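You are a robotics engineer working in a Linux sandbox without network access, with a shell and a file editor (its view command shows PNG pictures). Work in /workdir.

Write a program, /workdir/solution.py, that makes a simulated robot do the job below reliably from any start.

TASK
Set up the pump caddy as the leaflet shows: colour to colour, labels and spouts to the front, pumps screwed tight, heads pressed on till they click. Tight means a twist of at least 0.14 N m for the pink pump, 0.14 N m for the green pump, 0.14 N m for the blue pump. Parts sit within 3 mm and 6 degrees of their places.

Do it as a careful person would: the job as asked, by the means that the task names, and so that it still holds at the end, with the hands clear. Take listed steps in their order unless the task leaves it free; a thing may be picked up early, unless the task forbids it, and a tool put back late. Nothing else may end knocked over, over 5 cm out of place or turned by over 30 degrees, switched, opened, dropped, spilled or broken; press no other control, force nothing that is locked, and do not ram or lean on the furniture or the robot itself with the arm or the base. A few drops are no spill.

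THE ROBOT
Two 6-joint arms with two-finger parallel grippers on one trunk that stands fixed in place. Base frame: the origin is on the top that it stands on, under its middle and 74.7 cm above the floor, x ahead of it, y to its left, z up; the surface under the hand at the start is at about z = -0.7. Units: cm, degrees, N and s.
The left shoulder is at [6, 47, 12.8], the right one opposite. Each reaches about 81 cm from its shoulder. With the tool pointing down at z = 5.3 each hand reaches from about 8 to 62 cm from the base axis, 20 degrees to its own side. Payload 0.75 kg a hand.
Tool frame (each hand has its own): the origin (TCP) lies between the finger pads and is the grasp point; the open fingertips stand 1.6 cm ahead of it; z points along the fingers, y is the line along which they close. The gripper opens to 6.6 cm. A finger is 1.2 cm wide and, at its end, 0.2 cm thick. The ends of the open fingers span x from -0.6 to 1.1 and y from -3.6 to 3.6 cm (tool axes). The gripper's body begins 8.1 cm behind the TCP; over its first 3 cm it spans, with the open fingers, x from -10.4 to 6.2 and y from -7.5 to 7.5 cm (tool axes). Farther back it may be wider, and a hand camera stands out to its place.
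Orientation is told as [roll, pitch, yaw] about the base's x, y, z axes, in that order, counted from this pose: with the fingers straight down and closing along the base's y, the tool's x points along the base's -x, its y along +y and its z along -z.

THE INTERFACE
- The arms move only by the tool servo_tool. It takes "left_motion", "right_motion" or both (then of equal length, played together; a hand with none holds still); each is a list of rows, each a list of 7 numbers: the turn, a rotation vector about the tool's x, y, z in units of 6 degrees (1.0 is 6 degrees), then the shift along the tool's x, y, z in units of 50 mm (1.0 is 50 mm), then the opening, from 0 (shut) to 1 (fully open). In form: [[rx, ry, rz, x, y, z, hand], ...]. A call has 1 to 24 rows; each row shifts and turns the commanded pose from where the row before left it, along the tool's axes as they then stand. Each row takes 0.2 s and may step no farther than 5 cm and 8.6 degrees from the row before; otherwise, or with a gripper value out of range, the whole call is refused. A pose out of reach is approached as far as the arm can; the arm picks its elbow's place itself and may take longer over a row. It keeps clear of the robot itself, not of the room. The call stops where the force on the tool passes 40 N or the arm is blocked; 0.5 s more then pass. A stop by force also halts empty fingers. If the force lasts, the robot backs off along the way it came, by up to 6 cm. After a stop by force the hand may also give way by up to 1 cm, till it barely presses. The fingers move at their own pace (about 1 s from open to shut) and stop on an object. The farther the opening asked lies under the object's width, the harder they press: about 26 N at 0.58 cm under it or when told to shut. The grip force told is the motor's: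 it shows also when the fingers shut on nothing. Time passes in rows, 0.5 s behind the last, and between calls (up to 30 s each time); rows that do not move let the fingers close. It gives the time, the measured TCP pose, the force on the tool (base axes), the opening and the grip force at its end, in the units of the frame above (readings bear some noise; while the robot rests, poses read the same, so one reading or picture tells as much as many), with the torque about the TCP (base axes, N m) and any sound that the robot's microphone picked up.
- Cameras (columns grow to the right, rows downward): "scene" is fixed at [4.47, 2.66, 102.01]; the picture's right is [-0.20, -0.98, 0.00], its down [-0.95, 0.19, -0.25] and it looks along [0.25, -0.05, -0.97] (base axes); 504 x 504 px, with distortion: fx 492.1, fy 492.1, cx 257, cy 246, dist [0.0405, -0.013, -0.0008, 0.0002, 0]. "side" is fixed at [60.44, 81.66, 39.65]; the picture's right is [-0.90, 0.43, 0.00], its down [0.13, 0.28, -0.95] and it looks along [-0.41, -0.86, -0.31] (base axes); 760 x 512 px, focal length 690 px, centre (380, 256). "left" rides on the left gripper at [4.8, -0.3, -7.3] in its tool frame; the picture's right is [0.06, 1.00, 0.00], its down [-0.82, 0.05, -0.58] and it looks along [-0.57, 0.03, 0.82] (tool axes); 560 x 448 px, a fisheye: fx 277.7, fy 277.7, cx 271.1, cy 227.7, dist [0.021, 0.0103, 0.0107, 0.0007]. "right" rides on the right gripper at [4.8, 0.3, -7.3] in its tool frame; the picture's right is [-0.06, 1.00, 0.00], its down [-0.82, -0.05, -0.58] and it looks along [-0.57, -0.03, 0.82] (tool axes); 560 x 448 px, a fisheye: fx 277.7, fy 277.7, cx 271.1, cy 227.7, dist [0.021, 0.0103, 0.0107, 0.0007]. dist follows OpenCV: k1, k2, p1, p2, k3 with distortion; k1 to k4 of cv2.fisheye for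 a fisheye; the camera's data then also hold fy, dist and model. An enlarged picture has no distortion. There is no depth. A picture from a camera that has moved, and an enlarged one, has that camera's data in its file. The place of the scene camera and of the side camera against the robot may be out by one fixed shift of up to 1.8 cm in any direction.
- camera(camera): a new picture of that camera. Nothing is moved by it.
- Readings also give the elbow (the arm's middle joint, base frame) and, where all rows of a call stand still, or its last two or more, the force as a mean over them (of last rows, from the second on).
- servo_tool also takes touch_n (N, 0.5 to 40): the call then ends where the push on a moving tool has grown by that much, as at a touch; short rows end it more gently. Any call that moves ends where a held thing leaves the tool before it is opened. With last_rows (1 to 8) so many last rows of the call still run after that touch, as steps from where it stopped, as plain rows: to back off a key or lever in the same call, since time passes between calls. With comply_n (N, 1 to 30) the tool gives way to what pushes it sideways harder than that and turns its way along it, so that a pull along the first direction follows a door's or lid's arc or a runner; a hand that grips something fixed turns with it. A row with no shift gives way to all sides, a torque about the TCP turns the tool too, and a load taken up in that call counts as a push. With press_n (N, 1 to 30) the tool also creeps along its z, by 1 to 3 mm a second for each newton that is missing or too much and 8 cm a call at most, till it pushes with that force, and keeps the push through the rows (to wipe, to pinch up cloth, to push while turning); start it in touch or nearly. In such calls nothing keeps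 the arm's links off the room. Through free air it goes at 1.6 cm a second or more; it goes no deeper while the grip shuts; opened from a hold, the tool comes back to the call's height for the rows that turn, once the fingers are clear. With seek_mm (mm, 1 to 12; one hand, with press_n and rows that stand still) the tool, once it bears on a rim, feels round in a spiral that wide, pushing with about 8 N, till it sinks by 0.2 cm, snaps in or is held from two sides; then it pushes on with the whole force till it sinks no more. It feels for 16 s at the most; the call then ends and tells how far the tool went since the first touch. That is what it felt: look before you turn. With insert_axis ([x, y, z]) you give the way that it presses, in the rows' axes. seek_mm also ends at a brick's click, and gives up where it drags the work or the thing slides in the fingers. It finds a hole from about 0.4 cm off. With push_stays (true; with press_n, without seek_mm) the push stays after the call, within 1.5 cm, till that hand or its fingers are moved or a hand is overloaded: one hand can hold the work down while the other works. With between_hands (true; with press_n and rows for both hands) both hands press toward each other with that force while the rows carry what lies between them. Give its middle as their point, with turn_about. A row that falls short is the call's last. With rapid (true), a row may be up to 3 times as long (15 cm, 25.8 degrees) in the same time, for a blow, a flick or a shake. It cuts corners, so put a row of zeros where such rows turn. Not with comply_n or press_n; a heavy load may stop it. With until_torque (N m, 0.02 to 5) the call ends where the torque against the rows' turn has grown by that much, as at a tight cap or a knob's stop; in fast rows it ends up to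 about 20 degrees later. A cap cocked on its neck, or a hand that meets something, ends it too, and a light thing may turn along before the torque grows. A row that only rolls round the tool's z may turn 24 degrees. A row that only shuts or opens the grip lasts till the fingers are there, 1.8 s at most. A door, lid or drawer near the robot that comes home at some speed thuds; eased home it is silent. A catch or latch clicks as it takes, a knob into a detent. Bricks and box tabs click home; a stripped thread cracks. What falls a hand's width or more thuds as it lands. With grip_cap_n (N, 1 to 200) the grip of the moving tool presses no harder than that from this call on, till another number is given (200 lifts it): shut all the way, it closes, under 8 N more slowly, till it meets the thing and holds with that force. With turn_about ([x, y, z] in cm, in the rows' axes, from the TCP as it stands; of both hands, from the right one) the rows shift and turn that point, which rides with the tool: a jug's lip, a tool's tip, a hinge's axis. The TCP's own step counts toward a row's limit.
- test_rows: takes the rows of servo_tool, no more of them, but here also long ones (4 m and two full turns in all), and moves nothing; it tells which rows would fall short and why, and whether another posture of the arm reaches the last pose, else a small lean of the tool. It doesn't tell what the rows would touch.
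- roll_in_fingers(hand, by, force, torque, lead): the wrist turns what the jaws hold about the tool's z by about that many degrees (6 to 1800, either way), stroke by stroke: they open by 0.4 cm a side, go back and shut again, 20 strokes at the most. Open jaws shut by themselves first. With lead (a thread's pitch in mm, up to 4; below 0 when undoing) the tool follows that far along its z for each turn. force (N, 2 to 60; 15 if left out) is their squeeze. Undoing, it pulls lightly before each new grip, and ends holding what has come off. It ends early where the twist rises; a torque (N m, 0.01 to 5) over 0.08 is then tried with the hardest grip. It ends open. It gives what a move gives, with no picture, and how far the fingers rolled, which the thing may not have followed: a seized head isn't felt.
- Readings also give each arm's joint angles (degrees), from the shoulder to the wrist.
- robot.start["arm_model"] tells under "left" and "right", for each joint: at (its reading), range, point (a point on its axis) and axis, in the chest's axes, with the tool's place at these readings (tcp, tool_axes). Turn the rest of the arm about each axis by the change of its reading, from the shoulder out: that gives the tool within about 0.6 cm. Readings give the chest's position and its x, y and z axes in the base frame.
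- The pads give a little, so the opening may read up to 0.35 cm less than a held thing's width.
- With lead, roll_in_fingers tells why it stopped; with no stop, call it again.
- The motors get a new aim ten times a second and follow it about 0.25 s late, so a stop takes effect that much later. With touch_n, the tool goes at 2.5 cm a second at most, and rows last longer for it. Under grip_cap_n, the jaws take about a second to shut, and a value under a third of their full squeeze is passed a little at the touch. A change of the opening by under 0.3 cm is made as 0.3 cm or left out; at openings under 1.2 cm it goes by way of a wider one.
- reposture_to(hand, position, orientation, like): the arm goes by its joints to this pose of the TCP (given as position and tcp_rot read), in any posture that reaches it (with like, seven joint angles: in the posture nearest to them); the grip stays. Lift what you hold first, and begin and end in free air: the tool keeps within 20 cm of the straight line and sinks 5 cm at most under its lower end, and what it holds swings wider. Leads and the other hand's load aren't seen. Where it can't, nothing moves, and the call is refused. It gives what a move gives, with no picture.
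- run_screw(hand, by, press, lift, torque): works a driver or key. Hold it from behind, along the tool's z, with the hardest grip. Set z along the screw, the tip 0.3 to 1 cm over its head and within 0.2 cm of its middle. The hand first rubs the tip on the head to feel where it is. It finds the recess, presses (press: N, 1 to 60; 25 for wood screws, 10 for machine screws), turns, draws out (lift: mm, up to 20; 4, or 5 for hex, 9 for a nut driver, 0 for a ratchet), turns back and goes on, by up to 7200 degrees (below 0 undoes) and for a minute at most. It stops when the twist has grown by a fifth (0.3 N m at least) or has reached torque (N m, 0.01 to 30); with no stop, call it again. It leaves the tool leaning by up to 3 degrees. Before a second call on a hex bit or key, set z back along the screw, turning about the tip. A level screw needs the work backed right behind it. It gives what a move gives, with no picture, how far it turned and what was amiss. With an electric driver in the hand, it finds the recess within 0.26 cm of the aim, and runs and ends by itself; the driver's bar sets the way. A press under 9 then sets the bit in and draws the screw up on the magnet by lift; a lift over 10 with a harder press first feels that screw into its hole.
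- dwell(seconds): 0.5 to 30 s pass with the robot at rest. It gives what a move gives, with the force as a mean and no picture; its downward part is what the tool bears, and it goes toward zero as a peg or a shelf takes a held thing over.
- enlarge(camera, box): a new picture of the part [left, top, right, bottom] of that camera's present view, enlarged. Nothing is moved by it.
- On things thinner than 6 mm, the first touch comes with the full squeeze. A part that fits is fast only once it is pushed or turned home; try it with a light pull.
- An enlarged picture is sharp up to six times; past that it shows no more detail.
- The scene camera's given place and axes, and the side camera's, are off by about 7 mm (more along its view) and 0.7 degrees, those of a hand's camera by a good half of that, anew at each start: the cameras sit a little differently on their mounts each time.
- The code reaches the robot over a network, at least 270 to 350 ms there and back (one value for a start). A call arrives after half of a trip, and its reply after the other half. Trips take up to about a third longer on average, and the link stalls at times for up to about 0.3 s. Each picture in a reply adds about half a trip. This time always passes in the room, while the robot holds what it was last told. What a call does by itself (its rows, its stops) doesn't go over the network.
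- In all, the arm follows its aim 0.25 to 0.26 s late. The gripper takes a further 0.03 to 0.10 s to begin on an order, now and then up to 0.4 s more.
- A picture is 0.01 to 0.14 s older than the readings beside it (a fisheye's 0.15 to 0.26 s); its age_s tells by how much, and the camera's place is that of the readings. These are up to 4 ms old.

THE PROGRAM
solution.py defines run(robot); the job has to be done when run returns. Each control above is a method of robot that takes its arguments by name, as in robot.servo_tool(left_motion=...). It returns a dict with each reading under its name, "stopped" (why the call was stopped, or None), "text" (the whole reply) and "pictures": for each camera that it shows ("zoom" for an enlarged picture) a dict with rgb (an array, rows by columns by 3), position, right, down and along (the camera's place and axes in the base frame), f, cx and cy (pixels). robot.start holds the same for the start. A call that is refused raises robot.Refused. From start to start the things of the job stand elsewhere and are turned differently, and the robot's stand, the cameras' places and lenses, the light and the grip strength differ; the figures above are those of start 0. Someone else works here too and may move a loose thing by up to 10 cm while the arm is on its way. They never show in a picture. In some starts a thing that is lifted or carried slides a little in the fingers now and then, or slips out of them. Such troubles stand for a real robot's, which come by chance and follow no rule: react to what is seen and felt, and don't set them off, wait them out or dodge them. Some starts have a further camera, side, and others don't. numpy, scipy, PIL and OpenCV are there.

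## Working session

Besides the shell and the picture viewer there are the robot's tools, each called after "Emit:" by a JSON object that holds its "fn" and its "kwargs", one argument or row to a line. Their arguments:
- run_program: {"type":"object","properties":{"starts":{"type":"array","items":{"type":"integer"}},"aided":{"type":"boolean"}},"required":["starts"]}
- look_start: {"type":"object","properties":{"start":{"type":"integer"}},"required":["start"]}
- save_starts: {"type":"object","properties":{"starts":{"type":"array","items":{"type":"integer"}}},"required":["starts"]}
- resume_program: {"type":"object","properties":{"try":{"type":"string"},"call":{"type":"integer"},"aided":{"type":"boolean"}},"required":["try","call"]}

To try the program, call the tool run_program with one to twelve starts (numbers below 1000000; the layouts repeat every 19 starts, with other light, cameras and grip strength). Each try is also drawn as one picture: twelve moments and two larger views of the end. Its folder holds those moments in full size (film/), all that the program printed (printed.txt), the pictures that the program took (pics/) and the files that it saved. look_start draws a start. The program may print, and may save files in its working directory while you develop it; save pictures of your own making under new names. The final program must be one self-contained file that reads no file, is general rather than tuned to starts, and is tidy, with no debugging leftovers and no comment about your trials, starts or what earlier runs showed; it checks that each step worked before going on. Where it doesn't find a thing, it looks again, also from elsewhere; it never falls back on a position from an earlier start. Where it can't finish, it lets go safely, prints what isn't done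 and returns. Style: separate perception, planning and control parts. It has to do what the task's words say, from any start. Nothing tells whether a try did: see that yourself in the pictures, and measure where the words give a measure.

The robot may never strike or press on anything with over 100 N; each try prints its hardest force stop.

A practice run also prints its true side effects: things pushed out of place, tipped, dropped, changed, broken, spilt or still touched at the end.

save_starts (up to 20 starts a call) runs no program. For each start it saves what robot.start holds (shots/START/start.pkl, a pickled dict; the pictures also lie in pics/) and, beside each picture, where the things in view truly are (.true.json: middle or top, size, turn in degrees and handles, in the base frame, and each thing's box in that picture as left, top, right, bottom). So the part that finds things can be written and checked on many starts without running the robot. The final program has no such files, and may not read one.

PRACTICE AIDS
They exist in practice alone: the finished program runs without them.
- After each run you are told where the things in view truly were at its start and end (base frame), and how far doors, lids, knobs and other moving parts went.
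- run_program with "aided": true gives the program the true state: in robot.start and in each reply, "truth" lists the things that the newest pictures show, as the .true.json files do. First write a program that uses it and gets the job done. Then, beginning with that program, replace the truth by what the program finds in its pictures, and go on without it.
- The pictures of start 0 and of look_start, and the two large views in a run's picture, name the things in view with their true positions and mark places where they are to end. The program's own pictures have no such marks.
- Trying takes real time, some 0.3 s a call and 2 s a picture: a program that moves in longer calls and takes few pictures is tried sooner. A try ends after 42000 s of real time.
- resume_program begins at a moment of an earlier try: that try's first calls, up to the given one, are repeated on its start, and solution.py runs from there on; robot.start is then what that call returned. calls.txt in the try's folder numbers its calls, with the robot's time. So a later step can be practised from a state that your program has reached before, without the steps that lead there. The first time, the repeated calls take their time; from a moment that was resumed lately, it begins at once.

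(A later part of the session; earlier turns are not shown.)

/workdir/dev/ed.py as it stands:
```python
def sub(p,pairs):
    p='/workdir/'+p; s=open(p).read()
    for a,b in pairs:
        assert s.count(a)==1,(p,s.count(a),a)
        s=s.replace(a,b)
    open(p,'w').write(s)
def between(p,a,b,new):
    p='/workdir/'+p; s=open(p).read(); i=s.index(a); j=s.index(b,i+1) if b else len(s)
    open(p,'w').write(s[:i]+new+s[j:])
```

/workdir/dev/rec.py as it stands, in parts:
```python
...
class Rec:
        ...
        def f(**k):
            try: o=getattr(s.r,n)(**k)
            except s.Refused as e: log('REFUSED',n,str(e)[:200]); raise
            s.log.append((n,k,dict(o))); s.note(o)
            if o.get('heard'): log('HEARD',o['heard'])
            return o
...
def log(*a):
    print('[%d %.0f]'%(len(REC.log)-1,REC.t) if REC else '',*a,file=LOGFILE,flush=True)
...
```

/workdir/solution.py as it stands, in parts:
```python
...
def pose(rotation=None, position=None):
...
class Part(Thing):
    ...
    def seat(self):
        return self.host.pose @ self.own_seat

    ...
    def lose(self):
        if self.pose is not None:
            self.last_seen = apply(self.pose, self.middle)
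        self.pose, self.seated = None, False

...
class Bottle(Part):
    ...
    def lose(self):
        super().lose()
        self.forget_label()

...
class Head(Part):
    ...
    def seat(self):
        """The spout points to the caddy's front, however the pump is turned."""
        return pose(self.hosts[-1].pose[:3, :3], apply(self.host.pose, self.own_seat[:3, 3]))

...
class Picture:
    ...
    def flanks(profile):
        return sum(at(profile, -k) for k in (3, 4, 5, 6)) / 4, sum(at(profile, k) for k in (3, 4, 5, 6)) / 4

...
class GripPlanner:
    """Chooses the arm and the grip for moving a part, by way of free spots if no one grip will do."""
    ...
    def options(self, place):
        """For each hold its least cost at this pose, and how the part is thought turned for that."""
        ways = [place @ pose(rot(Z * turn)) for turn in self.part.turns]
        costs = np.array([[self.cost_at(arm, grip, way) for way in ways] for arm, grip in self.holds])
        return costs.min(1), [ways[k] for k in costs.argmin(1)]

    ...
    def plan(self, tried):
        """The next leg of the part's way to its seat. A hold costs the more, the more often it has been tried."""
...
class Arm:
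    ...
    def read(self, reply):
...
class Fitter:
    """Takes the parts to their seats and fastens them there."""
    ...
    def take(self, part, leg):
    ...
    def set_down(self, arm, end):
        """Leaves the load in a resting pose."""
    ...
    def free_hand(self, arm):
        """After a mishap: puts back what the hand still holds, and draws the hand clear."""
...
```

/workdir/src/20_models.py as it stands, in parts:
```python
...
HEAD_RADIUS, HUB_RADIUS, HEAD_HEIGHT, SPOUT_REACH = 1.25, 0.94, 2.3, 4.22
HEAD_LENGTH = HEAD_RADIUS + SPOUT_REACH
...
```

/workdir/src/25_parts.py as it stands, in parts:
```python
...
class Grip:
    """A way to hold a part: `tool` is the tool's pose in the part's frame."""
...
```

```bash
cd /workdir/dev && (timeout 560 python3 t27.py h 1 8 v > o1.txt & timeout 560 python3 t27.py u 1 6 v > o2.txt; wait); cat o1.txt o2.txt
```

```text
L8 green head (3,12) yaw -132: FAIL 41s
L12 green head (-14,10) yaw -161: L-79@0.5/12.7>(-22,5)L-44@1.8/8.8>(-19,7)L-30@1.8/1.1 60s
L10 green head (26,9) yaw -160: FAIL 43s
L10 blue head (27,3) yaw 142: FAIL 41s
L8 green head (18,6) yaw 94: FAIL 45s
L17 blue head (5,-8) yaw -48: FAIL 52s
L14 blue head (7,10) yaw 133: R36@1.8/7.7>(9,14)R0@1.8/0.1 22s
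L10 blue head (14,10) yaw 10: R-79@0.5/12.9>(14,14)R-44@1.8/7.7>(10,12)R0@1.8/0.1 63s
fails 5 of 8
L8 green head (17,4) yaw -151: R-180@0.5/30.9>(8,13)R-134@0.5/18.1>(-4,14)L-44@1.8/7.7>(-1,17)R0@1.8/0.0 108s
L8 blue head (17,-3) yaw -95: R-180@0.5/30.2>(19,-6)R-134@0.5/18.3>(12,-16)R-44@1.8/8.5>(12,-16)R0@1.8/0.0 119s
L2 blue head (26,9) yaw -75: R121@0.5/19.6>(9,17)R-44@1.8/8.6>(9,17)R0@1.8/0.0 67s
L17 pink head (-8,15) yaw -84: L-134@0.5/20.0>(-17,6)L-44@1.8/7.5>(-19,7)L0@1.8/0.0 59s
L5 pink head (12,10) yaw -49: R165@0.5/33.8>(9,14)R-134@0.5/19.1>(-9,17)L-44@1.8/8.0>(-6,14)L0@1.8/0.1 94s
L14 blue head (-13,4) yaw -104: L-134@0.5/19.1>(-19,2)L-44@1.8/9.0>(0,13)R-15@1.8/0.8 79s
fails 0 of 6
```

```bash
cd /workdir && cat dev/rec.py dev/drop2.py dev/askew.py dev/endgrip.py dev/build.py; ls runs | tail -14
```

```text
import pickle,traceback
class Rec:
    def __init__(s,robot): s.r=robot; s.start=robot.start; s.Refused=robot.Refused; s.log=[('start',{},dict(robot.start))]; s.truth={}; s.note(robot.start); s.t=0; globals()['REC']=s
    def note(s,o):
        for t in o.get('truth') or []: s.truth[t['name']]=t
        s.t=o.get('time_s',getattr(s,'__dict__').get('t',0))
    def __getattr__(s,n):
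        def f(**k):
            try: o=getattr(s.r,n)(**k)
            except s.Refused as e: log('REFUSED',n,str(e)[:200]); raise
            s.log.append((n,k,dict(o))); s.note(o)
            if o.get('heard'): log('HEARD',o['heard'])
            return o
        return f
    def save(s):
        chunk,size,k=[],0,0
        for e in s.log+[None]:
            if e is None or size>20e6: pickle.dump(chunk,open('log%02d.pkl'%k,'wb')); chunk,size,k=[],0,k+1
            if e is not None: chunk.append(e); size+=sum(p['rgb'].nbytes for p in (e[2].get('pictures') or {}).values())+6000
        pickle.dump(KEPT,open('kept.pkl','wb'))
np.set_printoptions(precision=2,suppress=True,linewidth=190,floatmode='fixed',sign=' ')
def rpy2R(rpy): return Rotation.from_euler('xyz',rpy,degrees=True).as_matrix()@FINGERS_DOWN
def fmt(tw): return str(tw/np.r_[1,1,1,DEG,DEG,DEG])
KEPT=[]; REC=None; LOGFILE=open('log.txt','w')
def log(*a):
    print('[%d %.0f]'%(len(REC.log)-1,REC.t) if REC else '',*a,file=LOGFILE,flush=True)
def truth_of(part):
    n={'pink bottle':'pink shampoo bottle','green bottle':'green conditioner bottle','blue bottle':'blue body wash bottle','trough':'drip trough'}.get(part.name) or part.name.replace('head','pump head')
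    t=REC.truth.get(n); return t and (t['centre'],t['yaw'],t['tilt'])
def keep_picture(p,fit):
    marks=[]
    for thing,points,normals,targets,sure,trust in fit.matches:
        marks.append(np.c_[p.project(apply(thing.pose,points)),fit.misses(thing,points,normals,targets),sure])
    KEPT.append(dict(call=len(REC.log)-1 if REC else 0,told=p.told,pose=p.pose,white=p.white,marks=np.vstack(marks) if marks else np.zeros((0,4)),things=[(t.name,t.pose,t.seen) for t in fit.things],
        priors=[(n,pr,c) for (n,_,c),pr in zip(fit.free,fit.priors)]))
_run=run
def run(robot):
    rb=Rec(robot)
    try: _run(rb)
    except Exception: log(traceback.format_exc()); print(traceback.format_exc()[-600:])
    finally: log('END'); rb.save()

# dev only: open the fingers in the middle of some carries
_play=Arm.play; BUDGET={}; AGAIN=collections.Counter(); RNG=[None]
def _dropping(self,moves,**options):
    part=self.held
    if RNG[0] is None: RNG[0]=np.random.default_rng(int(self.robot.start['pictures']['scene']['rgb'].sum()))
    if part is not None and len(moves)>3 and not part.caught:
        if part.name not in BUDGET: BUDGET[part.name]=RNG[0].integers(*DROP_ROWS[part.kind]) if RNG[0].random()<DROP_P[part.kind] else None
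        left=BUDGET[part.name]
        if left is not None and left>=len(moves): BUDGET[part.name]-=len(moves)
        elif left is not None:
            AGAIN[part.name]+=1; BUDGET[part.name]=RNG[0].integers(*DROP_ROWS[part.kind]) if part.kind=='trough' and AGAIN[part.name]<2 else None
            if left>18: _play(self,moves[:left-10]); moves=moves[left-10:]; left=10
            moves=(list(moves)+[np.eye(4)]*3)[:left+3]
            rows=[np.r_[rot_vector(T[:3,:3])/(6*DEG),T[:3,3]/5,0 if k<left else min(1,(self.width+.8)/6.6)].tolist() for k,T in enumerate(moves)]
            self.read(self.robot.servo_tool(**{self.side+'_motion':rows}))
            log('DROP',part.name,self.load[:3,3])
            self.read(self.robot.servo_tool(**{self.side+'_motion':[[0]*7]}))
            self.aim=rigid(functools.reduce(np.matmul,moves,self.aim)); self.aim_age=math.inf
            return 'dropped'
    return _play(self,moves,**options)
Arm.play=_dropping
DROP_ROWS={'trough':(3,20),'bottle':(3,26),'pump':(12,32),'head':(4,26)}
DROP_P={'trough':1,'bottle':1,'pump':0,'head':0}

_assemble=assemble
def assemble(station):
    station.world.steps=station.world.steps[:2]; _assemble(station)
def report(world): print('left:',[p.name for p in world.parts[:4] if not p.done])
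import builtins
def print(*a,**k):
    if k or 'dropped' not in str(a): builtins.print(*a,**k)

_over=Fitter.over
ASKEW={'pink head':7,'blue head':-8}
_insert=Fitter.insert
def _ins(self,arm,end):
    a=ASKEW.pop(arm.held.name,0)
    if a:
        log('ASKEW',arm.held.name,a)
        Fitter.over=staticmethod(lambda arm,end,h:_over(arm,end@pose(rot(Z*a*DEG)),h))
        lg=Fitter.let_go
        def let_go(self,arm):
            arm.hold=arm.hold@pose(rot(-Z*a*DEG)); lg(self,arm)
        Fitter.let_go=let_go
    try: _insert(self,arm,end)
    finally:
        Fitter.over=staticmethod(_over)
        if a: Fitter.let_go=lg
Fitter.insert=_ins

_init=GripPlanner.__init__; _FORCED=[]
def _init2(self,arms,world,part):
    _init(self,arms,world,part)
    if part.name=='blue head' and not _FORCED:
        _FORCED.append(1); self.only=True
GripPlanner.__init__=_init2
_options=GripPlanner.options
def _options2(self,place):
    costs,ways=_options(self,place)
    if getattr(self,'only',False) and place is self.part.pose:
        forced=np.where([g.width>5 and abs(g.lean)>=30 for _,g in self.holds],costs,math.inf)
        if forced.min()<math.inf: costs=forced
    return costs,ways
GripPlanner.options=_options2
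import glob,sys
parts=sorted(glob.glob('/workdir/src/*.py'))+sys.argv[1:]
open('/workdir/solution.py','w').write(''.join(open(p).read() for p in parts))
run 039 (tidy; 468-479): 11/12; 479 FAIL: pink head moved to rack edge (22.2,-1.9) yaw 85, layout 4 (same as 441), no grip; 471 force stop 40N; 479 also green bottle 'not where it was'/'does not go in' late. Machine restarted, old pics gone
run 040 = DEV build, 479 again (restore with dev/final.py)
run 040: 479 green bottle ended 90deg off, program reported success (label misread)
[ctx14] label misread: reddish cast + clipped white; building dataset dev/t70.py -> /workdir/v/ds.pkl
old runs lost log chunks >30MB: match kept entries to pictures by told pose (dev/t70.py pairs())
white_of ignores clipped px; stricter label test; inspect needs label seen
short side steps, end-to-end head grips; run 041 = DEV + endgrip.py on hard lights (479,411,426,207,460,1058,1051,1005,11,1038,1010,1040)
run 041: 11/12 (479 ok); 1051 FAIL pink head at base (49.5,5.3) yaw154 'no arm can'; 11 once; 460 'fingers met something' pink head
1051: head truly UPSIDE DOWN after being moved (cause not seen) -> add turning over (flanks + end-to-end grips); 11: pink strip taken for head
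039_start479
040_start479
041_start1005
041_start1010
041_start1038
041_start1040
041_start1051
041_start1058
041_start11
041_start207
041_start411
041_start426
041_start460
041_start479
```

```bash
cd /workdir && grep -n "pink head" runs/041_start1051/log.txt | head -40 | cut -c1-220
```

```text
25:[13 10] measure pink head sup 0.99 n 102 [ 0.05 -0.04  0.00 -0.02 -0.03 -0.14] at [ 17.49   4.04   0.00]
26:[13 10] pink head cand 0.87 sup 0.99 [ 17.49   4.04   0.00] [ 0.00 -0.00  1.00]
27:[13 10] measure pink head sup 0.99 n 102 [-0.05 -0.07 -0.02 -0.02 -0.03 -0.14] at [17.50  4.03 -0.02]
28:[13 10] pink head cand 0.86 sup 0.99 [17.50  4.03 -0.02] [ 0.00 -0.00  1.00]
556:[501 922] LEG pink head right lean -15 at [ 0.00  0.00  1.75] cost 5.68 False [  7.52  16.00   0.00]
558:[503 945] measure pink head sup 0.99 n 70 [ 0.00  0.03  0.00 -0.06  0.01  0.10] at [ 17.50   4.07   0.01]
560:[505 947] measure pink head sup 1.00 n 78 [ 0.04 -0.01  0.04 -0.10  0.02  0.11] at [ 17.53   4.06   0.05]
564:[508 953] gripped pink head 2.34 32.7
565:[509 953] measure pink head sup 0.97 n 83 [ 0.00  0.00 -0.03 -0.52  0.01  0.22] at [ 17.52   4.05   0.02]
567:[513 964] measure pink head sup 0.94 n 81 [ 0.00  0.01 -0.01 -0.04 -0.28 -0.04] at [  7.57  15.97   2.07]
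574:[521 975] measure pink head sup 0.37 n 36 [-0.02  0.07 -0.03  0.04 -0.02 -0.78] at [  7.80  16.15   1.88]
575:[521 975] measure pink head sup 0.41 n 41 [-0.02  0.11 -0.00  0.02  0.02 -1.43] at [  7.81  16.19   1.91]
576:[521 975] measure pink head sup 0.90 n 74 [-0.46  0.23 -1.94  0.91 -3.89 -0.16] at [ 7.36 16.31 -0.03]
577:[521 975] along? pink head [-0.46  0.23 -1.94]
579:[523 978] measure pink head sup 0.69 n 48 [-0.06  0.02 -0.21  0.01 -0.07  0.16] at [  7.22  16.31   0.15]
580:[523 978] measure pink head sup 0.69 n 48 [-0.06  0.01 -0.21  0.02 -0.08  0.19] at [  7.22  16.31   0.14]
581:[523 978] measure pink head sup 0.88 n 61 [-0.04 -0.01 -0.43 -0.87 -2.00  0.25] at [ 7.24 16.28 -0.08]
582:[523 978] LEG pink head left lean -15 at [ 0.00  0.00  1.75] cost 0.60 True [-7.04  2.66 12.46]
584:[530 999] measure pink head sup 0.00 n 0 [ 0.00  0.00  0.00  0.00  0.00  0.00] at [ 7.24 16.28 -0.08]
585:[530 999] measure pink head sup 0.00 n 0 [ 0.00  0.00  0.00  0.00  0.00  0.00] at [ 7.24 16.28 -0.08]
586:[530 999] measure pink head sup 0.00 n 0 [ 0.00  0.00  0.00  0.00  0.00  0.00] at [ 7.24 16.28 -0.08]
587:[530 999] TROUBLE pink head the pink head is not where it was
589:[538 1013] measure pink head sup 0.87 n 92 [-0.08 -0.07 -0.03 -0.01 -0.01  0.63] at [ 0.14 19.42 -0.03]
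590:[538 1013] pink head cand 0.86 sup 0.87 [ 0.14 19.42 -0.03] [-0.00 -0.00  1.00]
591:[538 1013] measure pink head sup 0.88 n 93 [-0.21 -0.08 -0.05 -0.02 -0.02  0.62] at [ 0.14 19.42 -0.05]
592:[538 1013] pink head cand 0.83 sup 0.88 [ 0.14 19.42 -0.05] [-0.00 -0.00  1.00]
610:[545 1029] measure pink head sup 0.27 n 13 [ 0.18 -0.12  0.00 -0.01 -0.02 -0.32] at [ 0.32 19.30 -0.03]
611:[545 1029] measure pink head sup 0.49 n 22 [  0.23  -0.13  -0.01   0.01   0.02 -13.67] at [ 0.37 19.29 -0.04]
612:[545 1029] measure pink head sup 0.38 n 18 [ 0.19  0.08 -0.28  5.50  1.45 -6.76] at [ 0.33 19.50 -0.32]
613:[545 1029] measure pink head sup 0.47 n 22 [ 0.01  0.09  0.02  0.02  0.00 -0.68] at [  0.37  19.25   0.02]
614:[545 1029] measure pink head sup 0.49 n 23 [ 0.02  0.10  0.01  0.00  0.01 -1.43] at [  0.37  19.26   0.01]
615:[545 1029] measure pink head sup 0.51 n 24 [-0.03  0.07  0.09  0.65  0.62 -0.64] at [  0.33  19.23   0.09]
616:[545 1029] measure pink head sup 0.00 n 0 [ 0.00  0.00  0.00  0.00  0.00  0.00] at [-7.04  2.66 12.46]
617:[545 1029] measure pink head sup 0.00 n 0 [ 0.00  0.00  0.00  0.00  0.00  0.00] at [-7.04  2.66 12.46]
618:[545 1029] measure pink head sup 0.00 n 0 [ 0.00  0.00  0.00  0.00  0.00  0.00] at [-7.04  2.66 12.46]
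619:[545 1029] measure pink head sup 0.59 n 27 [ 0.18  0.07 -0.39  2.40  1.77 -3.15] at [ 0.10 19.59 -0.03]
620:[545 1029] measure pink head sup 0.70 n 32 [ 0.44  0.44 -0.89 12.34 -0.49 -4.72] at [ 0.87 19.74 -1.25]
621:[545 1029] measure pink head sup 0.49 n 23 [ 0.23  0.42 -0.63  4.42  5.75 -9.92] at [ 0.26 19.58 -0.63]
622:[545 1029] measure pink head sup 0.80 n 35 [ 0.36  0.16 -0.91  4.07 -0.59  0.29] at [ 0.61 19.84 -0.91]
623:[545 1029] measure pink head sup 0.87 n 39 [-0.02 -0.07  0.15  0.24 -0.93 -0.46] at [  0.82  20.08   1.69]
```

```bash
cd /workdir/dev && python3 - <<'EOF'
from ed import *
between('src/25_parts.py','    # From end to end: out of a tight corner','    pressing_grips =','''    # From end to end: out of a tight corner, or up from its side.
    grips += [Grip([0, HEAD_RADIUS - HEAD_LENGTH / 2, 1.75], end, lean, [0.2, 0, 0.8], HEAD_LENGTH, 9.0)
              for end in (0, 180) for lean in (-15, -30, -45, -55, 15, 30, 45)]
    grips += [Grip([0, HEAD_RADIUS - HEAD_LENGTH / 2, 1.75], closing, lean, [0.3, 0, 1.07], HEAD_LENGTH, 12.0)
              for closing, lean in ((11, 36), (169, 36), (191, -44), (349, -44))]
    # By the hub: when it lies on its side or on its top.
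    grips += [Grip([0, 0, 0.45], closing, lean, [0.3, 0, 1.15], 2 * HUB_RADIUS)
              for closings, leans in (((12, 168), (79, 100, 121, 143, 165)), ((192, 348), (-79, -105, -134, -157, -180)))
              for closing in closings for lean in leans]
''')
EOF
(timeout 560 python3 t27.py h 1 8 v > o1.txt & timeout 560 python3 t27.py h 2 8 v > o2.txt; wait); cat o1.txt o2.txt
```

```text
L8 green head (3,12) yaw -132: FAIL 45s
L12 green head (-14,10) yaw -161: L-79@0.5/12.7>(-22,5)L-44@1.8/8.8>(-19,7)L-30@1.8/1.1 59s
L10 green head (26,9) yaw -160: FAIL 40s
L10 blue head (27,3) yaw 142: FAIL 39s
L8 green head (18,6) yaw 94: FAIL 40s
L17 blue head (5,-8) yaw -48: FAIL 45s
L14 blue head (7,10) yaw 133: R36@1.8/7.7>(9,14)R0@1.8/0.1 19s
L10 blue head (14,10) yaw 10: R-79@0.5/12.9>(14,14)R-44@1.8/7.7>(10,12)R0@1.8/0.1 59s
fails 5 of 8
L15 pink head (-2,11) yaw -43: R36@1.8/7.8>(4,14)R0@1.8/0.1 29s
L1 blue head (-7,-9) yaw 179: L79@0.5/14.9>(-16,-6)L-44@1.8/8.1>(-5,13)R0@1.8/0.1 77s
L3 green head (14,0) yaw -135: FAIL 41s
L3 green head (23,10) yaw -165: FAIL 41s
L17 blue head (-6,13) yaw -15: L-79@0.5/14.0>(-9,12)L36@1.8/9.4>(-16,10)L-30@1.8/1.4 54s
L9 blue head (13,1) yaw -66: FAIL 38s
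L9 green head (4,13) yaw -58: R-105@0.5/14.5>(-4,14)L-44@1.8/7.9>(-1,17)R-15@1.8/0.2 57s
L1 blue head (15,2) yaw 41: R-79@0.5/13.8>(15,17)R-44@1.8/7.9>(9,17)R0@1.8/0.0 54s
fails 3 of 8
```

```bash
cd /workdir && cat src/40_sight.py src/32_search.py
```

```text
# ======================================================================================
# Perception: the scene camera
# ======================================================================================

def resting_spread(part, place, shift, turn_deg):
    """The covariance of a part's pose as it rests on something."""
    tilt = 0.3 if tilt_of(place) < 25 * DEG else 2.0
    pivot = place[:3, 3] if part.seated else apply(place, part.middle)
    return carried(spread([shift, shift, 0.15], [tilt, tilt, turn_deg]), pivot, place[:3, 3])


def loose_spread(part, place, shift, turn_deg):
    """The covariance of the pose of a part that may lie in any way."""
    return carried(spread(shift, turn_deg), apply(place, part.middle), place[:3, 3])


def fit_part(picture, part, place, doubts, others, least_points=12):
    """Fits a part near a pose with ever wider covariances; a wider one has to give clearly more support."""
    best, best_worth = None, -math.inf
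    for handicap, doubt in zip(itertools.count(0, 0.08), doubts):
        if best_worth > 0.93 - handicap:
            break
        things = [part.at(place, doubt)] + [other.at(seen=False) for other in others if other.name != part.name]
        fit = Fit(picture, things, spacing=4.0)
        support = fit.support[part.name] if fit.count[part.name] > least_points else 0.0
        log("measure", part.name, "sup %.2f n %d" % (support, fit.count[part.name]), fmt(twist_between(place, fit.poses[part.name])), "at", fit.poses[part.name][:3, 3])
        found = fit.poses[part.name]
        if not part.turn_told_by(fit.met[part.name]):
            found = found @ pose(rot(Z * yaw_of(inverse(found) @ place)))
        if support - handicap > best_worth:
            best, best_worth = Match(support, found), support - handicap
            kept = fit  # DEV
    keep_picture(picture, kept)
    return best


def side_colours(picture, bottle, things):
    """For each side of a bottle, from the front round to the right: +1 a label, -1 plain, 0 not seen."""
    eye, verdicts = picture.pose[:3, 3], np.zeros(4)
    patch = np.array([[x, -BOTTLE_WIDTH / 2, LABEL_HEIGHT + z]
                      for x in np.linspace(-1.2, 1.2, 5) for z in np.linspace(-1.4, 1.4, 6)])
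    for k in range(4):
        side = bottle.pose @ pose(rot(Z * k * math.pi / 2))
        points = apply(side, patch)
        pixels = picture.project(points)
        shown = picture.shows(pixels) & (unit(eye - points) @ -side[:3, 1] > 0.3)
        if shown.any():
            shown[shown] = ~hidden(eye, points[shown], things)
        if shown.sum() >= 8 and np.sqrt(np.linalg.eigvalsh(np.cov(pixels[shown].T))[0]) > 1.5:
            coloured = picture.sample(picture.mask(bottle.colour), pixels[shown]).mean()
            rgb = np.median(picture.sample(picture.rgb, pixels[shown]), axis=0)
            pale = rgb.min() > max(0.36, 0.72 * rgb.max())
            log(bottle.name, "side", k, "coloured %.2f facing %.2f" % (coloured, unit(eye - points[0]) @ -side[:3, 1]), rgb)
            verdicts[k] = 1 if pale and coloured < 0.12 else -1 if coloured > 0.8 else 0
    return verdicts


class SceneCamera:
    """Finds the caddy and the parts from above."""

    def __init__(self, robot):
        self.robot = robot
        self.world, self.picture = None, None
        self.first_picture, self.first_bare = None, None  # the first survey, and where no part lay in it
        self.placing = np.eye(4)  # from the camera's told pose to its true pose in the world

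    def shoot(self):
        self.picture = Picture(self.robot.camera(camera="scene")["pictures"]["scene"])
        self.set_placing(self.placing)
        return self.picture

    def set_placing(self, placing):
        self.placing, self.picture.pose = placing, placing @ self.picture.told

    def enlarge(self, points, border, own_white=False):
        """An enlarged picture of these points, as a rule with the same white as the whole one."""
        whole = self.picture
        pixels = whole.project(points)
        half = np.ptp(pixels, axis=0).max() / 2 + border * whole.f[0] / whole.pose[2, 3]
        half = np.clip(half, whole.size.min() / 12, whole.size.min() / 2 - 1)
        middle = np.clip((pixels.min(0) + pixels.max(0)) / 2, half, whole.size - 1 - half)
        box = [int(round(value)) for value in (*(middle - half), *(middle + half))]
        data = self.robot.enlarge(camera="scene", box=box)["pictures"]["zoom"]
        same = whole.rgb[box[1]:box[3], box[0]:box[2]].mean((0, 1))
        picture = Picture(data, None if own_white else data["rgb"].mean((0, 1)) / same)
        picture.pose = self.placing @ picture.told
        return picture

    def fit_caddy(self, place, order):
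        """Fits the caddy near a pose in the base frame. Gives the support and the placing that goes with it."""
        caddy, fits = Thing("caddy", caddy_shape(order), np.eye(4)), []
        self.set_placing(inverse(place))
        near = self.enlarge(caddy.shape.vertices, 3)
        for shift, turn in ((0.3, 2.0), (1.5, 4.0)):
            near.pose = self.placing @ near.told
            doubt = carried(spread([shift, shift, 2.0], [0.7, 0.7, turn]), np.zeros(3), near.pose[:3, 3])
            fits.append(Match(Fit(near, [caddy], doubt).support["caddy"], near.pose @ inverse(near.told)))
        log("caddy", [round(fit.score, 2) for fit in fits], place[:3, 3], order)
        return fits[1] if fits[1].score > fits[0].score + 0.08 else fits[0]

    def find_caddy(self):
        """Sets up the world about the caddy, by the help of the other cameras if need be. Gives None if none shows."""
        self.placing = np.eye(4)
        views = [self.shoot(), self.enlarge(box_corners((15, 45), (-25, 25), (0,)), 3, own_white=True)]
        views += [Picture(data) for name, data in self.robot.start["pictures"].items() if name != "scene"]
        for bleached, view in itertools.product((False, True), views):
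            guesses = caddy_guesses(view, np.zeros(3), bleached)[:6]
            fits = [(*self.fit_caddy(place, order), order) for place, order in guesses]
            support, placing, order = max(fits, key=lambda fit: fit[0], default=(0.0, None, None))
            if support > 0.7:
                self.set_placing(placing)
                self.world = World(order, placing)
                return self.world
        return None

    def still_there(self, part):
        if part.pose is None:
            return False
        score, place = Search(self.picture, part, self.world).match(part.pose, 4)
        return score > 0.62 and np.linalg.norm(place[:3, 3] - part.pose[:3, 3]) < 0.7

    def find(self, part):
        """Searches the last picture for a lost part, likelier close to where it was, and checks it enlarged."""
        def merit(match):
            return match.score - 0.003 * np.linalg.norm((apply(match.place, part.middle) - part.last_seen)[:2])

        best, looked_at = None, []
        for guess in sorted(Search(self.picture, part, self.world).candidates(), key=merit, reverse=True)[:5]:
            middle = apply(guess.place, part.middle)
            if any(np.linalg.norm(middle - point) < 4 for point in looked_at):
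                continue
            looked_at.append(middle)
            picture = self.enlarge(apply(guess.place, part.shape.vertices), 3)
            for score, place in Search(picture, part, self.world).candidates()[:3] + [guess]:
                doubts = [resting_spread(part, place, shift, 4) for shift in (0.2, 0.5)]
                support, found = fit_part(picture, part, place, doubts, self.world.things())
                worth = merit(Match(0.4 * score + 0.6 * support, place))
                log(part.name, "cand %.2f sup %.2f" % (score, support), found[:3, 3], found[2, :3])
                if (score > 0.55 or support > 0.8) and (not best or worth > best[0]):
                    best = worth, found, picture
            if best and best[0] > 0.68:
                break
        if best and best[0] > 0.4:
            part.note(best[1])
            if isinstance(part, Bottle):
                part.note_sides(side_colours(best[2], part, self.world.things(part)))

    def follow_caddy(self):
        """Notes where the caddy stands, should it have been pushed."""
        world, caddy = self.world, self.world.caddy
        for place in [caddy.pose] + [place for place, _ in caddy_guesses(self.picture, world.base[:3, 3])[:3]]:
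            contents = [part.at(place @ inverse(caddy.pose) @ part.pose)
                        for part in world.parts if part.over_seat(part.pose)]
            doubts = [spread([shift, shift, 0.01], [0.01, 0.01, 4 * shift]) for shift in (0.2, 1.0)]
            corners = caddy.shape.vertices
            support, found = fit_part(self.enlarge(apply(place, corners), 3), caddy, place, doubts, contents)
            if abs(apply(found, corners) - apply(caddy.pose, corners)).max() < 0.4 and support > 0.4:
                return
            if support > 0.6:
                world.move_caddy(found)
                return

    def survey(self):
        """Brings the poses of the loose things up to date."""
        world, picture = self.world, self.shoot()
        if self.first_picture:
            picture.arrived = picture.unlike(self.first_picture) * self.first_bare
            picture.still_bare = self.first_bare - picture.arrived
            self.follow_caddy()
        parts = (*world.bottles, *world.heads, *world.pumps, world.trough)
        moved = [part for part in parts if not (part.caught or part.over_seat(part.pose) or self.still_there(part))]
        for part in moved:
            part.lose()
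        for part in moved:
            self.find(part)
        if world.rack is None:
            world.add_rack()
        if not self.first_picture:
            covered = sum(paint(picture, thing.pose, thing.shape.solids, 0, picture.size, 1.0)
                          for thing in world.things(world.caddy))
            self.first_picture, self.first_bare = picture, cv2.dilate(covered, np.ones((9, 9))) == 0


# ======================================================================================
# Perception: the hand cameras
# ======================================================================================

class HandCamera:
    """Measures, from close by, where its hand truly is and how the parts lie."""

    HELD_FAST, SLIPPED = spread([0.15, 0.1, 0.15], [0.6, 0.8, 1.0]), spread([0.6, 0.15, 0.6], [2, 10, 6])
    MOUNT_GUESSES = box_corners((-0.6, 0, 0.6), (-0.6, 0, 0.6), (-1.6, -0.8, 0, 0.8, 1.6))  # in the camera's frame
    LEAST_SUPPORT = 0.55

    def __init__(self, robot, arm, world):
        self.robot, self.arm, self.world = robot, arm, world
        self.white, self.picture = None, None
        self.doubt = None  # the covariance of the last picture's pose
        self.misses_caddy = False  # whether that picture should show the caddy plainly and does not

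    def shoot(self):
        arm = self.arm
        data = self.robot.camera(camera=arm.side)["pictures"][arm.side]
        self.picture = Picture(data, self.white)
        arm.q = arm.kinematics.refine(arm.q, self.picture.told @ inverse(arm.told_mount))
        self.picture.pose = arm.tool @ arm.calibration.mount
        self.doubt = arm.calibration.camera_spread(arm.q)
        return self.picture

    def look(self):
        """Takes a picture and brings the poses of the hand and of its load up to date."""
        self.shoot()
        if self.arm.held:
            self.measure_load()
        self.fix_hand()

    def riders(self):
        arm = self.arm
        fingers = Thing("fingers", fingers_shape(round(arm.width, 1)), arm.tool, seen=False)
        return [fingers] + ([arm.held.at(arm.load, seen=False)] if arm.held else [])

    def scenery(self, *without):
        return [t.at(seen=False) for t in self.world.things(self.arm.held, *without)]

    def fix_hand(self, seed=np.eye(4)):
        """Corrects the hand's pose by the caddy in the last picture. Tells whether enough of the caddy showed."""
        arm, picture, caddy = self.arm, self.picture, self.world.caddy
        before, picture.pose = picture.pose, seed @ picture.pose
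        riders = [t.at(seed @ t.pose) for t in self.riders()]
        fit = Fit(picture, [caddy.at()] + self.scenery(caddy), self.doubt, riders)
        log("fix", arm.side, "sup %.2f n %d" % (fit.support["caddy"], fit.count["caddy"]), fmt(twist_between(before, picture.pose)))
        keep_picture(picture, fit)
        self.misses_caddy = fit.expected["caddy"] > 100 and fit.support["caddy"] < 0.3
        if fit.support["caddy"] < 0.65 or fit.count["caddy"] < 40:
            picture.pose = before
            return False
        arm.calibration.add_sighting(arm.q, picture.pose, np.linalg.inv(fit.weight - 0.99 * fit.prior_weight))
        arm.correction = rigid(picture.pose @ inverse(arm.calibration.camera(arm.q)[0]))
        self.doubt = fit.spreads["camera"]
        return True

    def first_fix(self):
        """Like fix_hand, for a hand that may be centimetres from where it is thought to be."""
        guesses = caddy_guesses(self.picture, self.world.base[:3, 3])
        seeds = [inverse(place) for place, _ in guesses if np.linalg.norm(place[:3, 3]) < 12]
        return any(self.fix_hand(seed) for seed in seeds[:2] + [np.eye(4)])

    def fix_mount(self):
        """Finds the camera's place on the hand from the open fingers in the last picture."""
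        arm, picture, fits = self.arm, self.picture, []
        fingers = Thing("fingers", fingers_shape(round(arm.width, 2)), np.eye(4))
        for offset in self.MOUNT_GUESSES:
            picture.pose = arm.told_mount @ pose(position=offset)
            fit = Fit(picture, [fingers], spread(0.3, 0.35))
            fits.append((fit.support["fingers"], picture.pose, fit.spreads["camera"]))
        support, mount, covariance = max(fits, key=lambda found: found[0])
        log("mount", "sup %.2f" % support, fmt(twist_between(arm.told_mount, mount)))
        if support > 0.8:
            arm.calibration.add_mount_sighting(mount, covariance + spread(0.03, 0.05))
        picture.pose = arm.tool @ arm.calibration.mount

    def measure(self, part, place, doubts):
        """Fits a part that is not in the hand; the doubt about the camera's pose adds to those about its own."""
        seen_from = carried(self.doubt, self.picture.pose[:3, 3], place[:3, 3])
        doubts = [doubt + seen_from for doubt in doubts]
        return fit_part(self.picture, part, place, doubts, self.scenery() + self.riders())

    def measure_at_rest(self, part, place, shift=0.3, turn_deg=3.0):
        doubts = [resting_spread(part, place, k * shift, k * turn_deg) for k in (1, 3)]
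        return self.measure(part, place, doubts + [loose_spread(part, place, 1.5 * shift, 2 * turn_deg)])

    def locate(self, part, place, shift=0.3, turn_deg=3.0):
        """The pose of a part that rests near `place`, level or else askew; None if it does not show there."""
        support, found = self.measure_at_rest(part, place, shift, turn_deg)
        return found if support > self.LEAST_SUPPORT else None

    def sight(self, part, place):
        """Notes and gives the pose of a part that has to be near `place`."""
        found = self.locate(part, place)
        if found is None:
            part.lose()
            raise Trouble(f"the {part.name} is not where it was")
        part.note(found)
        return part.pose

    def search(self, part):
        """Searches the whole of the last picture for a part, however it lies. Gives its pose or None."""
        search = Search(self.picture, part, self.world, self.riders())
        believed = [] if part.pose is None else [part.pose]
        guesses = [match.place for match in search.candidates(part.rare_ups)[:4] if match.score > 0.4]
        suspects = [apply(place, part.middle) for place in believed + guesses[:1]]

        def level_fits():
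            for place in believed + guesses + ([part.seat] if part.colour and part.host_in_place else []):
                yield self.measure_at_rest(part, place)

        def askew_fits():
            for place, axis in itertools.product(believed, (X, -X, Y, -Y)):
                tilted = place @ pose(rot(axis * 14 * DEG), part.middle) @ pose(position=-part.middle)
                yield self.measure(part, tilted, [loose_spread(part, tilted, 0.8, 7)])
            for middle in suspects if suspects and np.ptp(suspects, axis=0).max() > 3 else suspects[-1:]:
                for _, place in search.askew(middle)[:10]:
                    yield self.measure(part, place, [loose_spread(part, place, 0.4, 6)])

        best = Match(self.LEAST_SUPPORT, None)
        for fits, lead in ((level_fits(), 0.04), (askew_fits(), 0.1)):
            for match in fits:
                if match.score > best.score + lead and self.world.bears(part, match.place):
                    best = match
                if best.score > 0.85:
                    return best.place
        return best.place

    def measure_load(self):
        """Finds how the load lies in the fingers; a wide departure from the last hold is fitted anew."""
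        arm = self.arm
        for _ in range(3):
            tool, load = arm.tool, arm.load
            doubts = [carried(doubt, tool[:3, 3], load[:3, 3], tool[:3, :3])
                      for doubt in (self.HELD_FAST, self.SLIPPED)]
            support, found = fit_part(self.picture, arm.held, load, doubts, self.scenery() + self.riders(), 36)
            if support > 0.62:
                arm.hold = rigid(inverse(tool) @ found)
            if np.linalg.norm(twist_between(load, arm.load)[3:]) < 6 * DEG:
                return

    def read_label(self, bottle):
        """Notes what the last picture shows of a bottle's sides. Tells whether the label showed on one."""
        verdicts = side_colours(self.picture, bottle, self.scenery(bottle) + self.riders())
        bottle.note_sides(verdicts)
        return verdicts.max() > 0


# ======================================================================================
# Perception: searching a picture for the caddy and the parts
# ======================================================================================

def blobs(layer):
    """The pixels of each connected patch of a layer."""
    _, labels, boxes, _ = cv2.connectedComponentsWithStats((layer > 0.4).astype(np.uint8))
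    return [np.argwhere(labels[y:y + h, x:x + w] == k)[:, ::-1] + [x, y]
            for k, (x, y, w, h, area) in enumerate(boxes) if k and area >= 6]


def caddy_guesses(picture, robot_at, bleached=False):
    """Poses that the caddy may have, facing the robot, each with its colours' order: three colour strips in a row.

    With `bleached`, one of them need not show, as in a glaring light.
    """
    strips = []
    for colour in COLOURS:
        strips.append([])
        for pixels in blobs(picture.mask(colour)):
            points = picture.on_level(pixels[::1 + len(pixels) // 400], CADDY_SIZE[2])
            sizes, ways = np.linalg.eigh(np.cov(points[:, :2].T))
            width, length = np.sqrt(12 * np.maximum(sizes, 0))
            if 2.0 < length < 7.0 and width < 0.5 * length:
                strips[-1].append((points.mean(0), ways[:, 1], colour))
    trios, guesses = list(itertools.product(*strips)), []
    for k, colour in enumerate(COLOURS) if bleached else ():
        trios += [(a, b, (a[0] + share * (b[0] - a[0]), a[1], colour))
                  for a, b in itertools.product(strips[k - 1], strips[k - 2]) for share in (-1, 0.5, 2)]
    for trio in trios:
        middle = np.mean([point for point, _, _ in trio], axis=0)
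        right = unit(np.cross(middle - robot_at, Z))
        trio = sorted(trio, key=lambda strip: strip[0] @ right)
        span = trio[2][0] - trio[0][0]
        fault = (abs(np.linalg.norm(span) / (2 * POCKET_PITCH) - 1) / 0.2 + np.linalg.norm(trio[1][0] - middle) / 0.8
                 + max(1 - abs(way @ unit(span[:2])) for _, way, _ in trio) / 0.1)
        if fault < 2:
            place = level_pose(*middle[:2], 0, heading(span)) @ level_pose(0, -STRIP_Y, 0)
            guesses.append((fault, place, [colour for _, _, colour in trio]))
    return [guess[1:] for guess in sorted(guesses, key=lambda guess: guess[0])]


def paint(picture, place, solids, corner, size, scale):
    """The solids' silhouette, in a window of the picture that begins at `corner` and is scaled."""
    canvas = np.zeros((size[1], size[0]), np.uint8)
    for solid in solids:
        pixels = (picture.project(apply(place, solid.vertices)) + 0.5) * scale - 0.5 - corner
        hull = cv2.convexHull(np.round(np.clip(pixels, -9000, 9000) * 16).astype(np.int32))
        cv2.fillConvexPoly(canvas, hull, 255, cv2.LINE_8, 4)
    return canvas.astype(np.float32) / 255


def board_warmth(picture, things):
    """The warmth of the work board where the things leave it bare; if it does not show, that of the whole picture."""
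    points = box_corners(np.arange(-28, 29, 2), np.arange(BOARD_FRONT + 2, LEAFLET_FOOT, 2), (0,))
    pixels = picture.project(points[~hidden(picture.pose[:3, 3], points, things)])
    pixels = pixels[picture.shows(pixels)]
    return np.median(picture.sample(picture.warmth, pixels) if len(pixels) > 20 else picture.warmth)


Match = collections.namedtuple("Match", "score place")


def best_first(matches):
    return sorted(matches, key=lambda match: -match.score)


class Search:
    """Compares a part's silhouette with the pixels of its colour. A perfect match scores 1."""

    PIXELS_PER_CM, RIM = 6.0, 0.7

    def __init__(self, picture, part, world, riders=()):
        self.picture, self.part, self.world = picture, part, world
        distance = picture.pose[2, 3]
        self.scale = min(self.PIXELS_PER_CM * distance / picture.f[0], 2.0)
        self.rim = max(2, round(self.RIM * self.scale * picture.f[0] / distance))
        others = [*world.things(part, world.rack), *riders]
        own = self.scaled(picture.mask(part.colour) if part.colour else picture.greyness(board_warmth(picture, others)))
        size = own.shape[::-1]
        taken = paint(picture, world.caddy.pose, COLOUR_STRIPS.solids, 0, size, self.scale)
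        covered = np.zeros_like(own)
        for other in others:
            alike = not part.colour or other.colour == part.colour
            silhouette = paint(picture, other.pose, other.shape.solids, 0, size, self.scale)
            layer = taken if alike else covered
            if alike or isinstance(other, Part):
                np.maximum(layer, cv2.dilate(silhouette, np.ones((3, 3))), out=layer)
        self.own = own * (1 - taken)
        if not part.colour:  # on the caddy or in a glare, bare metal shows only as a change
            still_bare = cv2.resize(picture.still_bare, size, interpolation=cv2.INTER_AREA)
            self.own = np.maximum(self.own * (1 - still_bare), self.scaled(picture.arrived))
        self.inside = np.maximum(self.own, 0.55 * np.maximum(covered, taken * own))

    def scaled(self, layer):
        """The layer at the search's scale, with the holes in its patches filled."""
        layer = cv2.resize(layer, None, fx=self.scale, fy=self.scale, interpolation=cv2.INTER_AREA)
        outlines = cv2.findContours((layer > 0.4).astype(np.uint8), cv2.RETR_CCOMP, cv2.CHAIN_APPROX_SIMPLE)
        for outline, links in zip(outlines[0], outlines[1][0] if outlines[0] else []):
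            if links[3] >= 0 and cv2.contourArea(outline) < 60 * Search.PIXELS_PER_CM ** 2:
                cv2.drawContours(layer, [outline], 0, 1.0, cv2.FILLED)
        return layer

    @staticmethod
    def window(layer, corner, size):
        shift = np.array([[1, 0, -corner[0]], [0, 1, -corner[1]]], np.float32)
        return cv2.warpAffine(layer, shift, (int(size[0]), int(size[1])), flags=cv2.INTER_NEAREST)

    def match(self, place, play):
        """The best score within `play` scaled pixels of this pose, and the pose shifted to there."""
        picture, body = self.picture, self.part.body
        pixels = picture.project(apply(place, np.vstack([s.vertices for s in body]))) * self.scale
        corner = np.floor(pixels.min(0)).astype(int) - self.rim - 1
        size = np.ceil(pixels.max(0)).astype(int) + self.rim + 2 - corner
        if size.max() > 600:
            return Match(0.0, place)
        shape = paint(picture, place, body, corner, size, self.scale)
        rim = cv2.dilate(shape, cv2.getStructuringElement(cv2.MORPH_ELLIPSE, (2 * self.rim + 1,) * 2)) - shape
        inside, around = (cv2.matchTemplate(self.window(layer, corner - play, size + 2 * play), template, cv2.TM_CCORR)
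                          for layer, template in ((self.inside, shape), (self.own, rim)))
        _, score, _, best = cv2.minMaxLoc((inside - 0.8 * around) / max(shape.sum(), 1.0))
        middle = apply(place, self.part.middle)
        moved = picture.on_level(picture.project(middle) + (np.array(best) - play) / self.scale, middle[2])
        return Match(score, shifted(place, moved - middle))

    def trials(self, pixel, up, ground, play):
        """The matches of the part turned every way, as it rests on that ground and shows about this pixel."""
        part = self.part
        x, y, _ = self.picture.on_level(pixel, apply(part.resting(up, 0, 0, 0, ground), part.middle)[2])
        period = part.period if abs(up[2]) == 1 else part.FULL_TURN
        return [self.match(part.resting(up, yaw, x, y, ground), play)
                for yaw in np.arange(0, max(period, 0.1), 15 * DEG)]

    def polish(self, place, twists):
        """The best match after trying each twist about the part's middle either way."""
        best = self.match(place, 3)
        for twist in twists:
            middle = best.place @ pose(position=self.part.middle)
            tried = [self.match(nudged(middle, way * twist) @ pose(position=-self.part.middle), 3) for way in (-1, 1)]
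            best = best_first([best] + tried)[0]
        return best

    def candidates(self, further_ups=()):
        """The resting poses that explain a patch of the part's colour, best first."""
        part, found = self.part, []
        for pixels, up in itertools.product(blobs(self.own), part.ups + further_ups):
            centre = (pixels.mean(0) + 0.5) / self.scale - 0.5
            x, y, _ = self.picture.on_level(centre, apply(part.resting(up, 0, 0, 0, 0), part.middle)[2])
            if len(pixels) < (1.0 if part.colour else 3.0) * (self.rim / self.RIM) ** 2 or not in_work_area(x, y - 6):
                continue
            tried = self.trials(centre, up, self.world.surface(x, y), np.minimum(np.ptp(pixels, axis=0) // 2 + 2, 60))
            fitting = [match for match in tried
                       if match.score > 0.3 and in_work_area(*apply(match.place, part.middle)[:2])]
            found += [self.polish(match.place, [np.r_[0, 0, 0, Z * step * DEG] for step in (6, 2.5)])
                      for match in best_first(fitting)[:1]]
        return best_first(found)

    def askew(self, middle):
        """Poses of any kind that explain the pixels about a point, best first."""
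        pixel, levels = self.picture.project(middle), {self.world.surface(*middle[:2]), ground_level(*middle[:2])}
        tried = [match for up in self.part.all_ups for level in levels
                 for match in self.trials(pixel, up, level, 4 * self.rim)]
        nearer = unit(self.picture.pose[:3, 3] - middle)
        twists = np.vstack([np.r_[nearer, 0, 0, 0], np.c_[np.zeros((3, 3)), np.eye(3) * 8 * DEG]])
        return best_first([self.polish(match.place, np.vstack([twists, twists / 2]))
                           for match in best_first(tried)[:30]])
```

```bash
cd /workdir && cat > dev/tumble.py <<'EOF'

# dev only: the robot lays heads on their side / top, then has to find and right them
_install=Fitter.install; TUMBLE={'pink head':'side','blue head':'top'}; FAKE={}
_seat=Head.seat.fget
Head.seat=property(lambda self: FAKE[self] if self in FAKE else _seat(self))
def _lay(self,part,up):
    goal=None
    for _ in range(4):
        G=GripPlanner(self.arms,self.world,part)
        if goal is None:
            turning=np.array([g.lean in ((121,-134) if up[2]==-1 else (36,-44)) for _,g in G.holds])
            spots=[(e+G.options(pl)[0][turning].min(),pl) for e,pl in G.spots(up) if pl[1,3]>5]
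            goal=min(spots,key=lambda s:s[0])[1]
        FAKE[part]=goal; now=Z if part.upright else max(part.flanks,key=lambda f:f@part.pose[2,:3])
        part.rests=lambda:[now]
        try: leg=G.plan({})
        finally: FAKE.clear(); del part.rests
        log('TUMBLE LEG',part.name,leg.arm.side,leg.grip.lean,leg.final,leg.end[:3,3])
        self.take(part,leg); self.set_down(leg.arm,leg.end)
        log('TUMBLE RESULT',part.name,part.pose[:3,3],part.pose[2,:3],'wanted',leg.end[:3,3],leg.end[2,:3])
        if leg.final: return
def _install2(self,part,attempts=10):
    way=TUMBLE.pop(part.name,None)
    if way:
        try:
            _lay(self,part,part.flanks[int(abs(part.pose[0,3])*100)%2])
            if way=='top': _lay(self,part,-Z)
        except Trouble as t:
            log('TUMBLE TROUBLE',t)
            for arm in self.arms: self.free_hand(arm)
        part.lose(); log('TUMBLE DONE')
    _install(self,part,attempts)
Fitter.install=_install2
EOF
python3 dev/build.py dev/rec.py dev/tumble.py && python3 -c "import ast;ast.parse(open('solution.py').read())" && cd dev && timeout 500 python3 plan_test.py 4 6 11
```

```text
4 tt:L-15/0.6 pb:L0/0.0 gb:L-15/0.3 bb:L15/1.0 pp:R-30/1.1 gp:R-15/0.4 bp:R0/0.2 ph:R0/5.3>(15,16)R-30/1.4 gh:R-15/1.3 bh:R0/0.5 21s
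6 tt:L0/0.1 pb:L0/0.0 gb:L0/0.2 bb:L0/0.3 pp:L-45/2.1 gp:R-30/1.0 bp:R-15/0.3 ph:R-15/5.6>(10,16)L-30/1.0 gh:L-15/1.1 bh:R-15/1.7 23s
11 tt:R0/0.1 pb:L0/0.1 gb:L-15/0.2 bb:L-30/2.0 pp:R-15/0.6 gp:R-15/0.3 bp:R0/0.1 ph:R-15/1.7 gh:R0/0.4 bh:R0/0.5 6s
```

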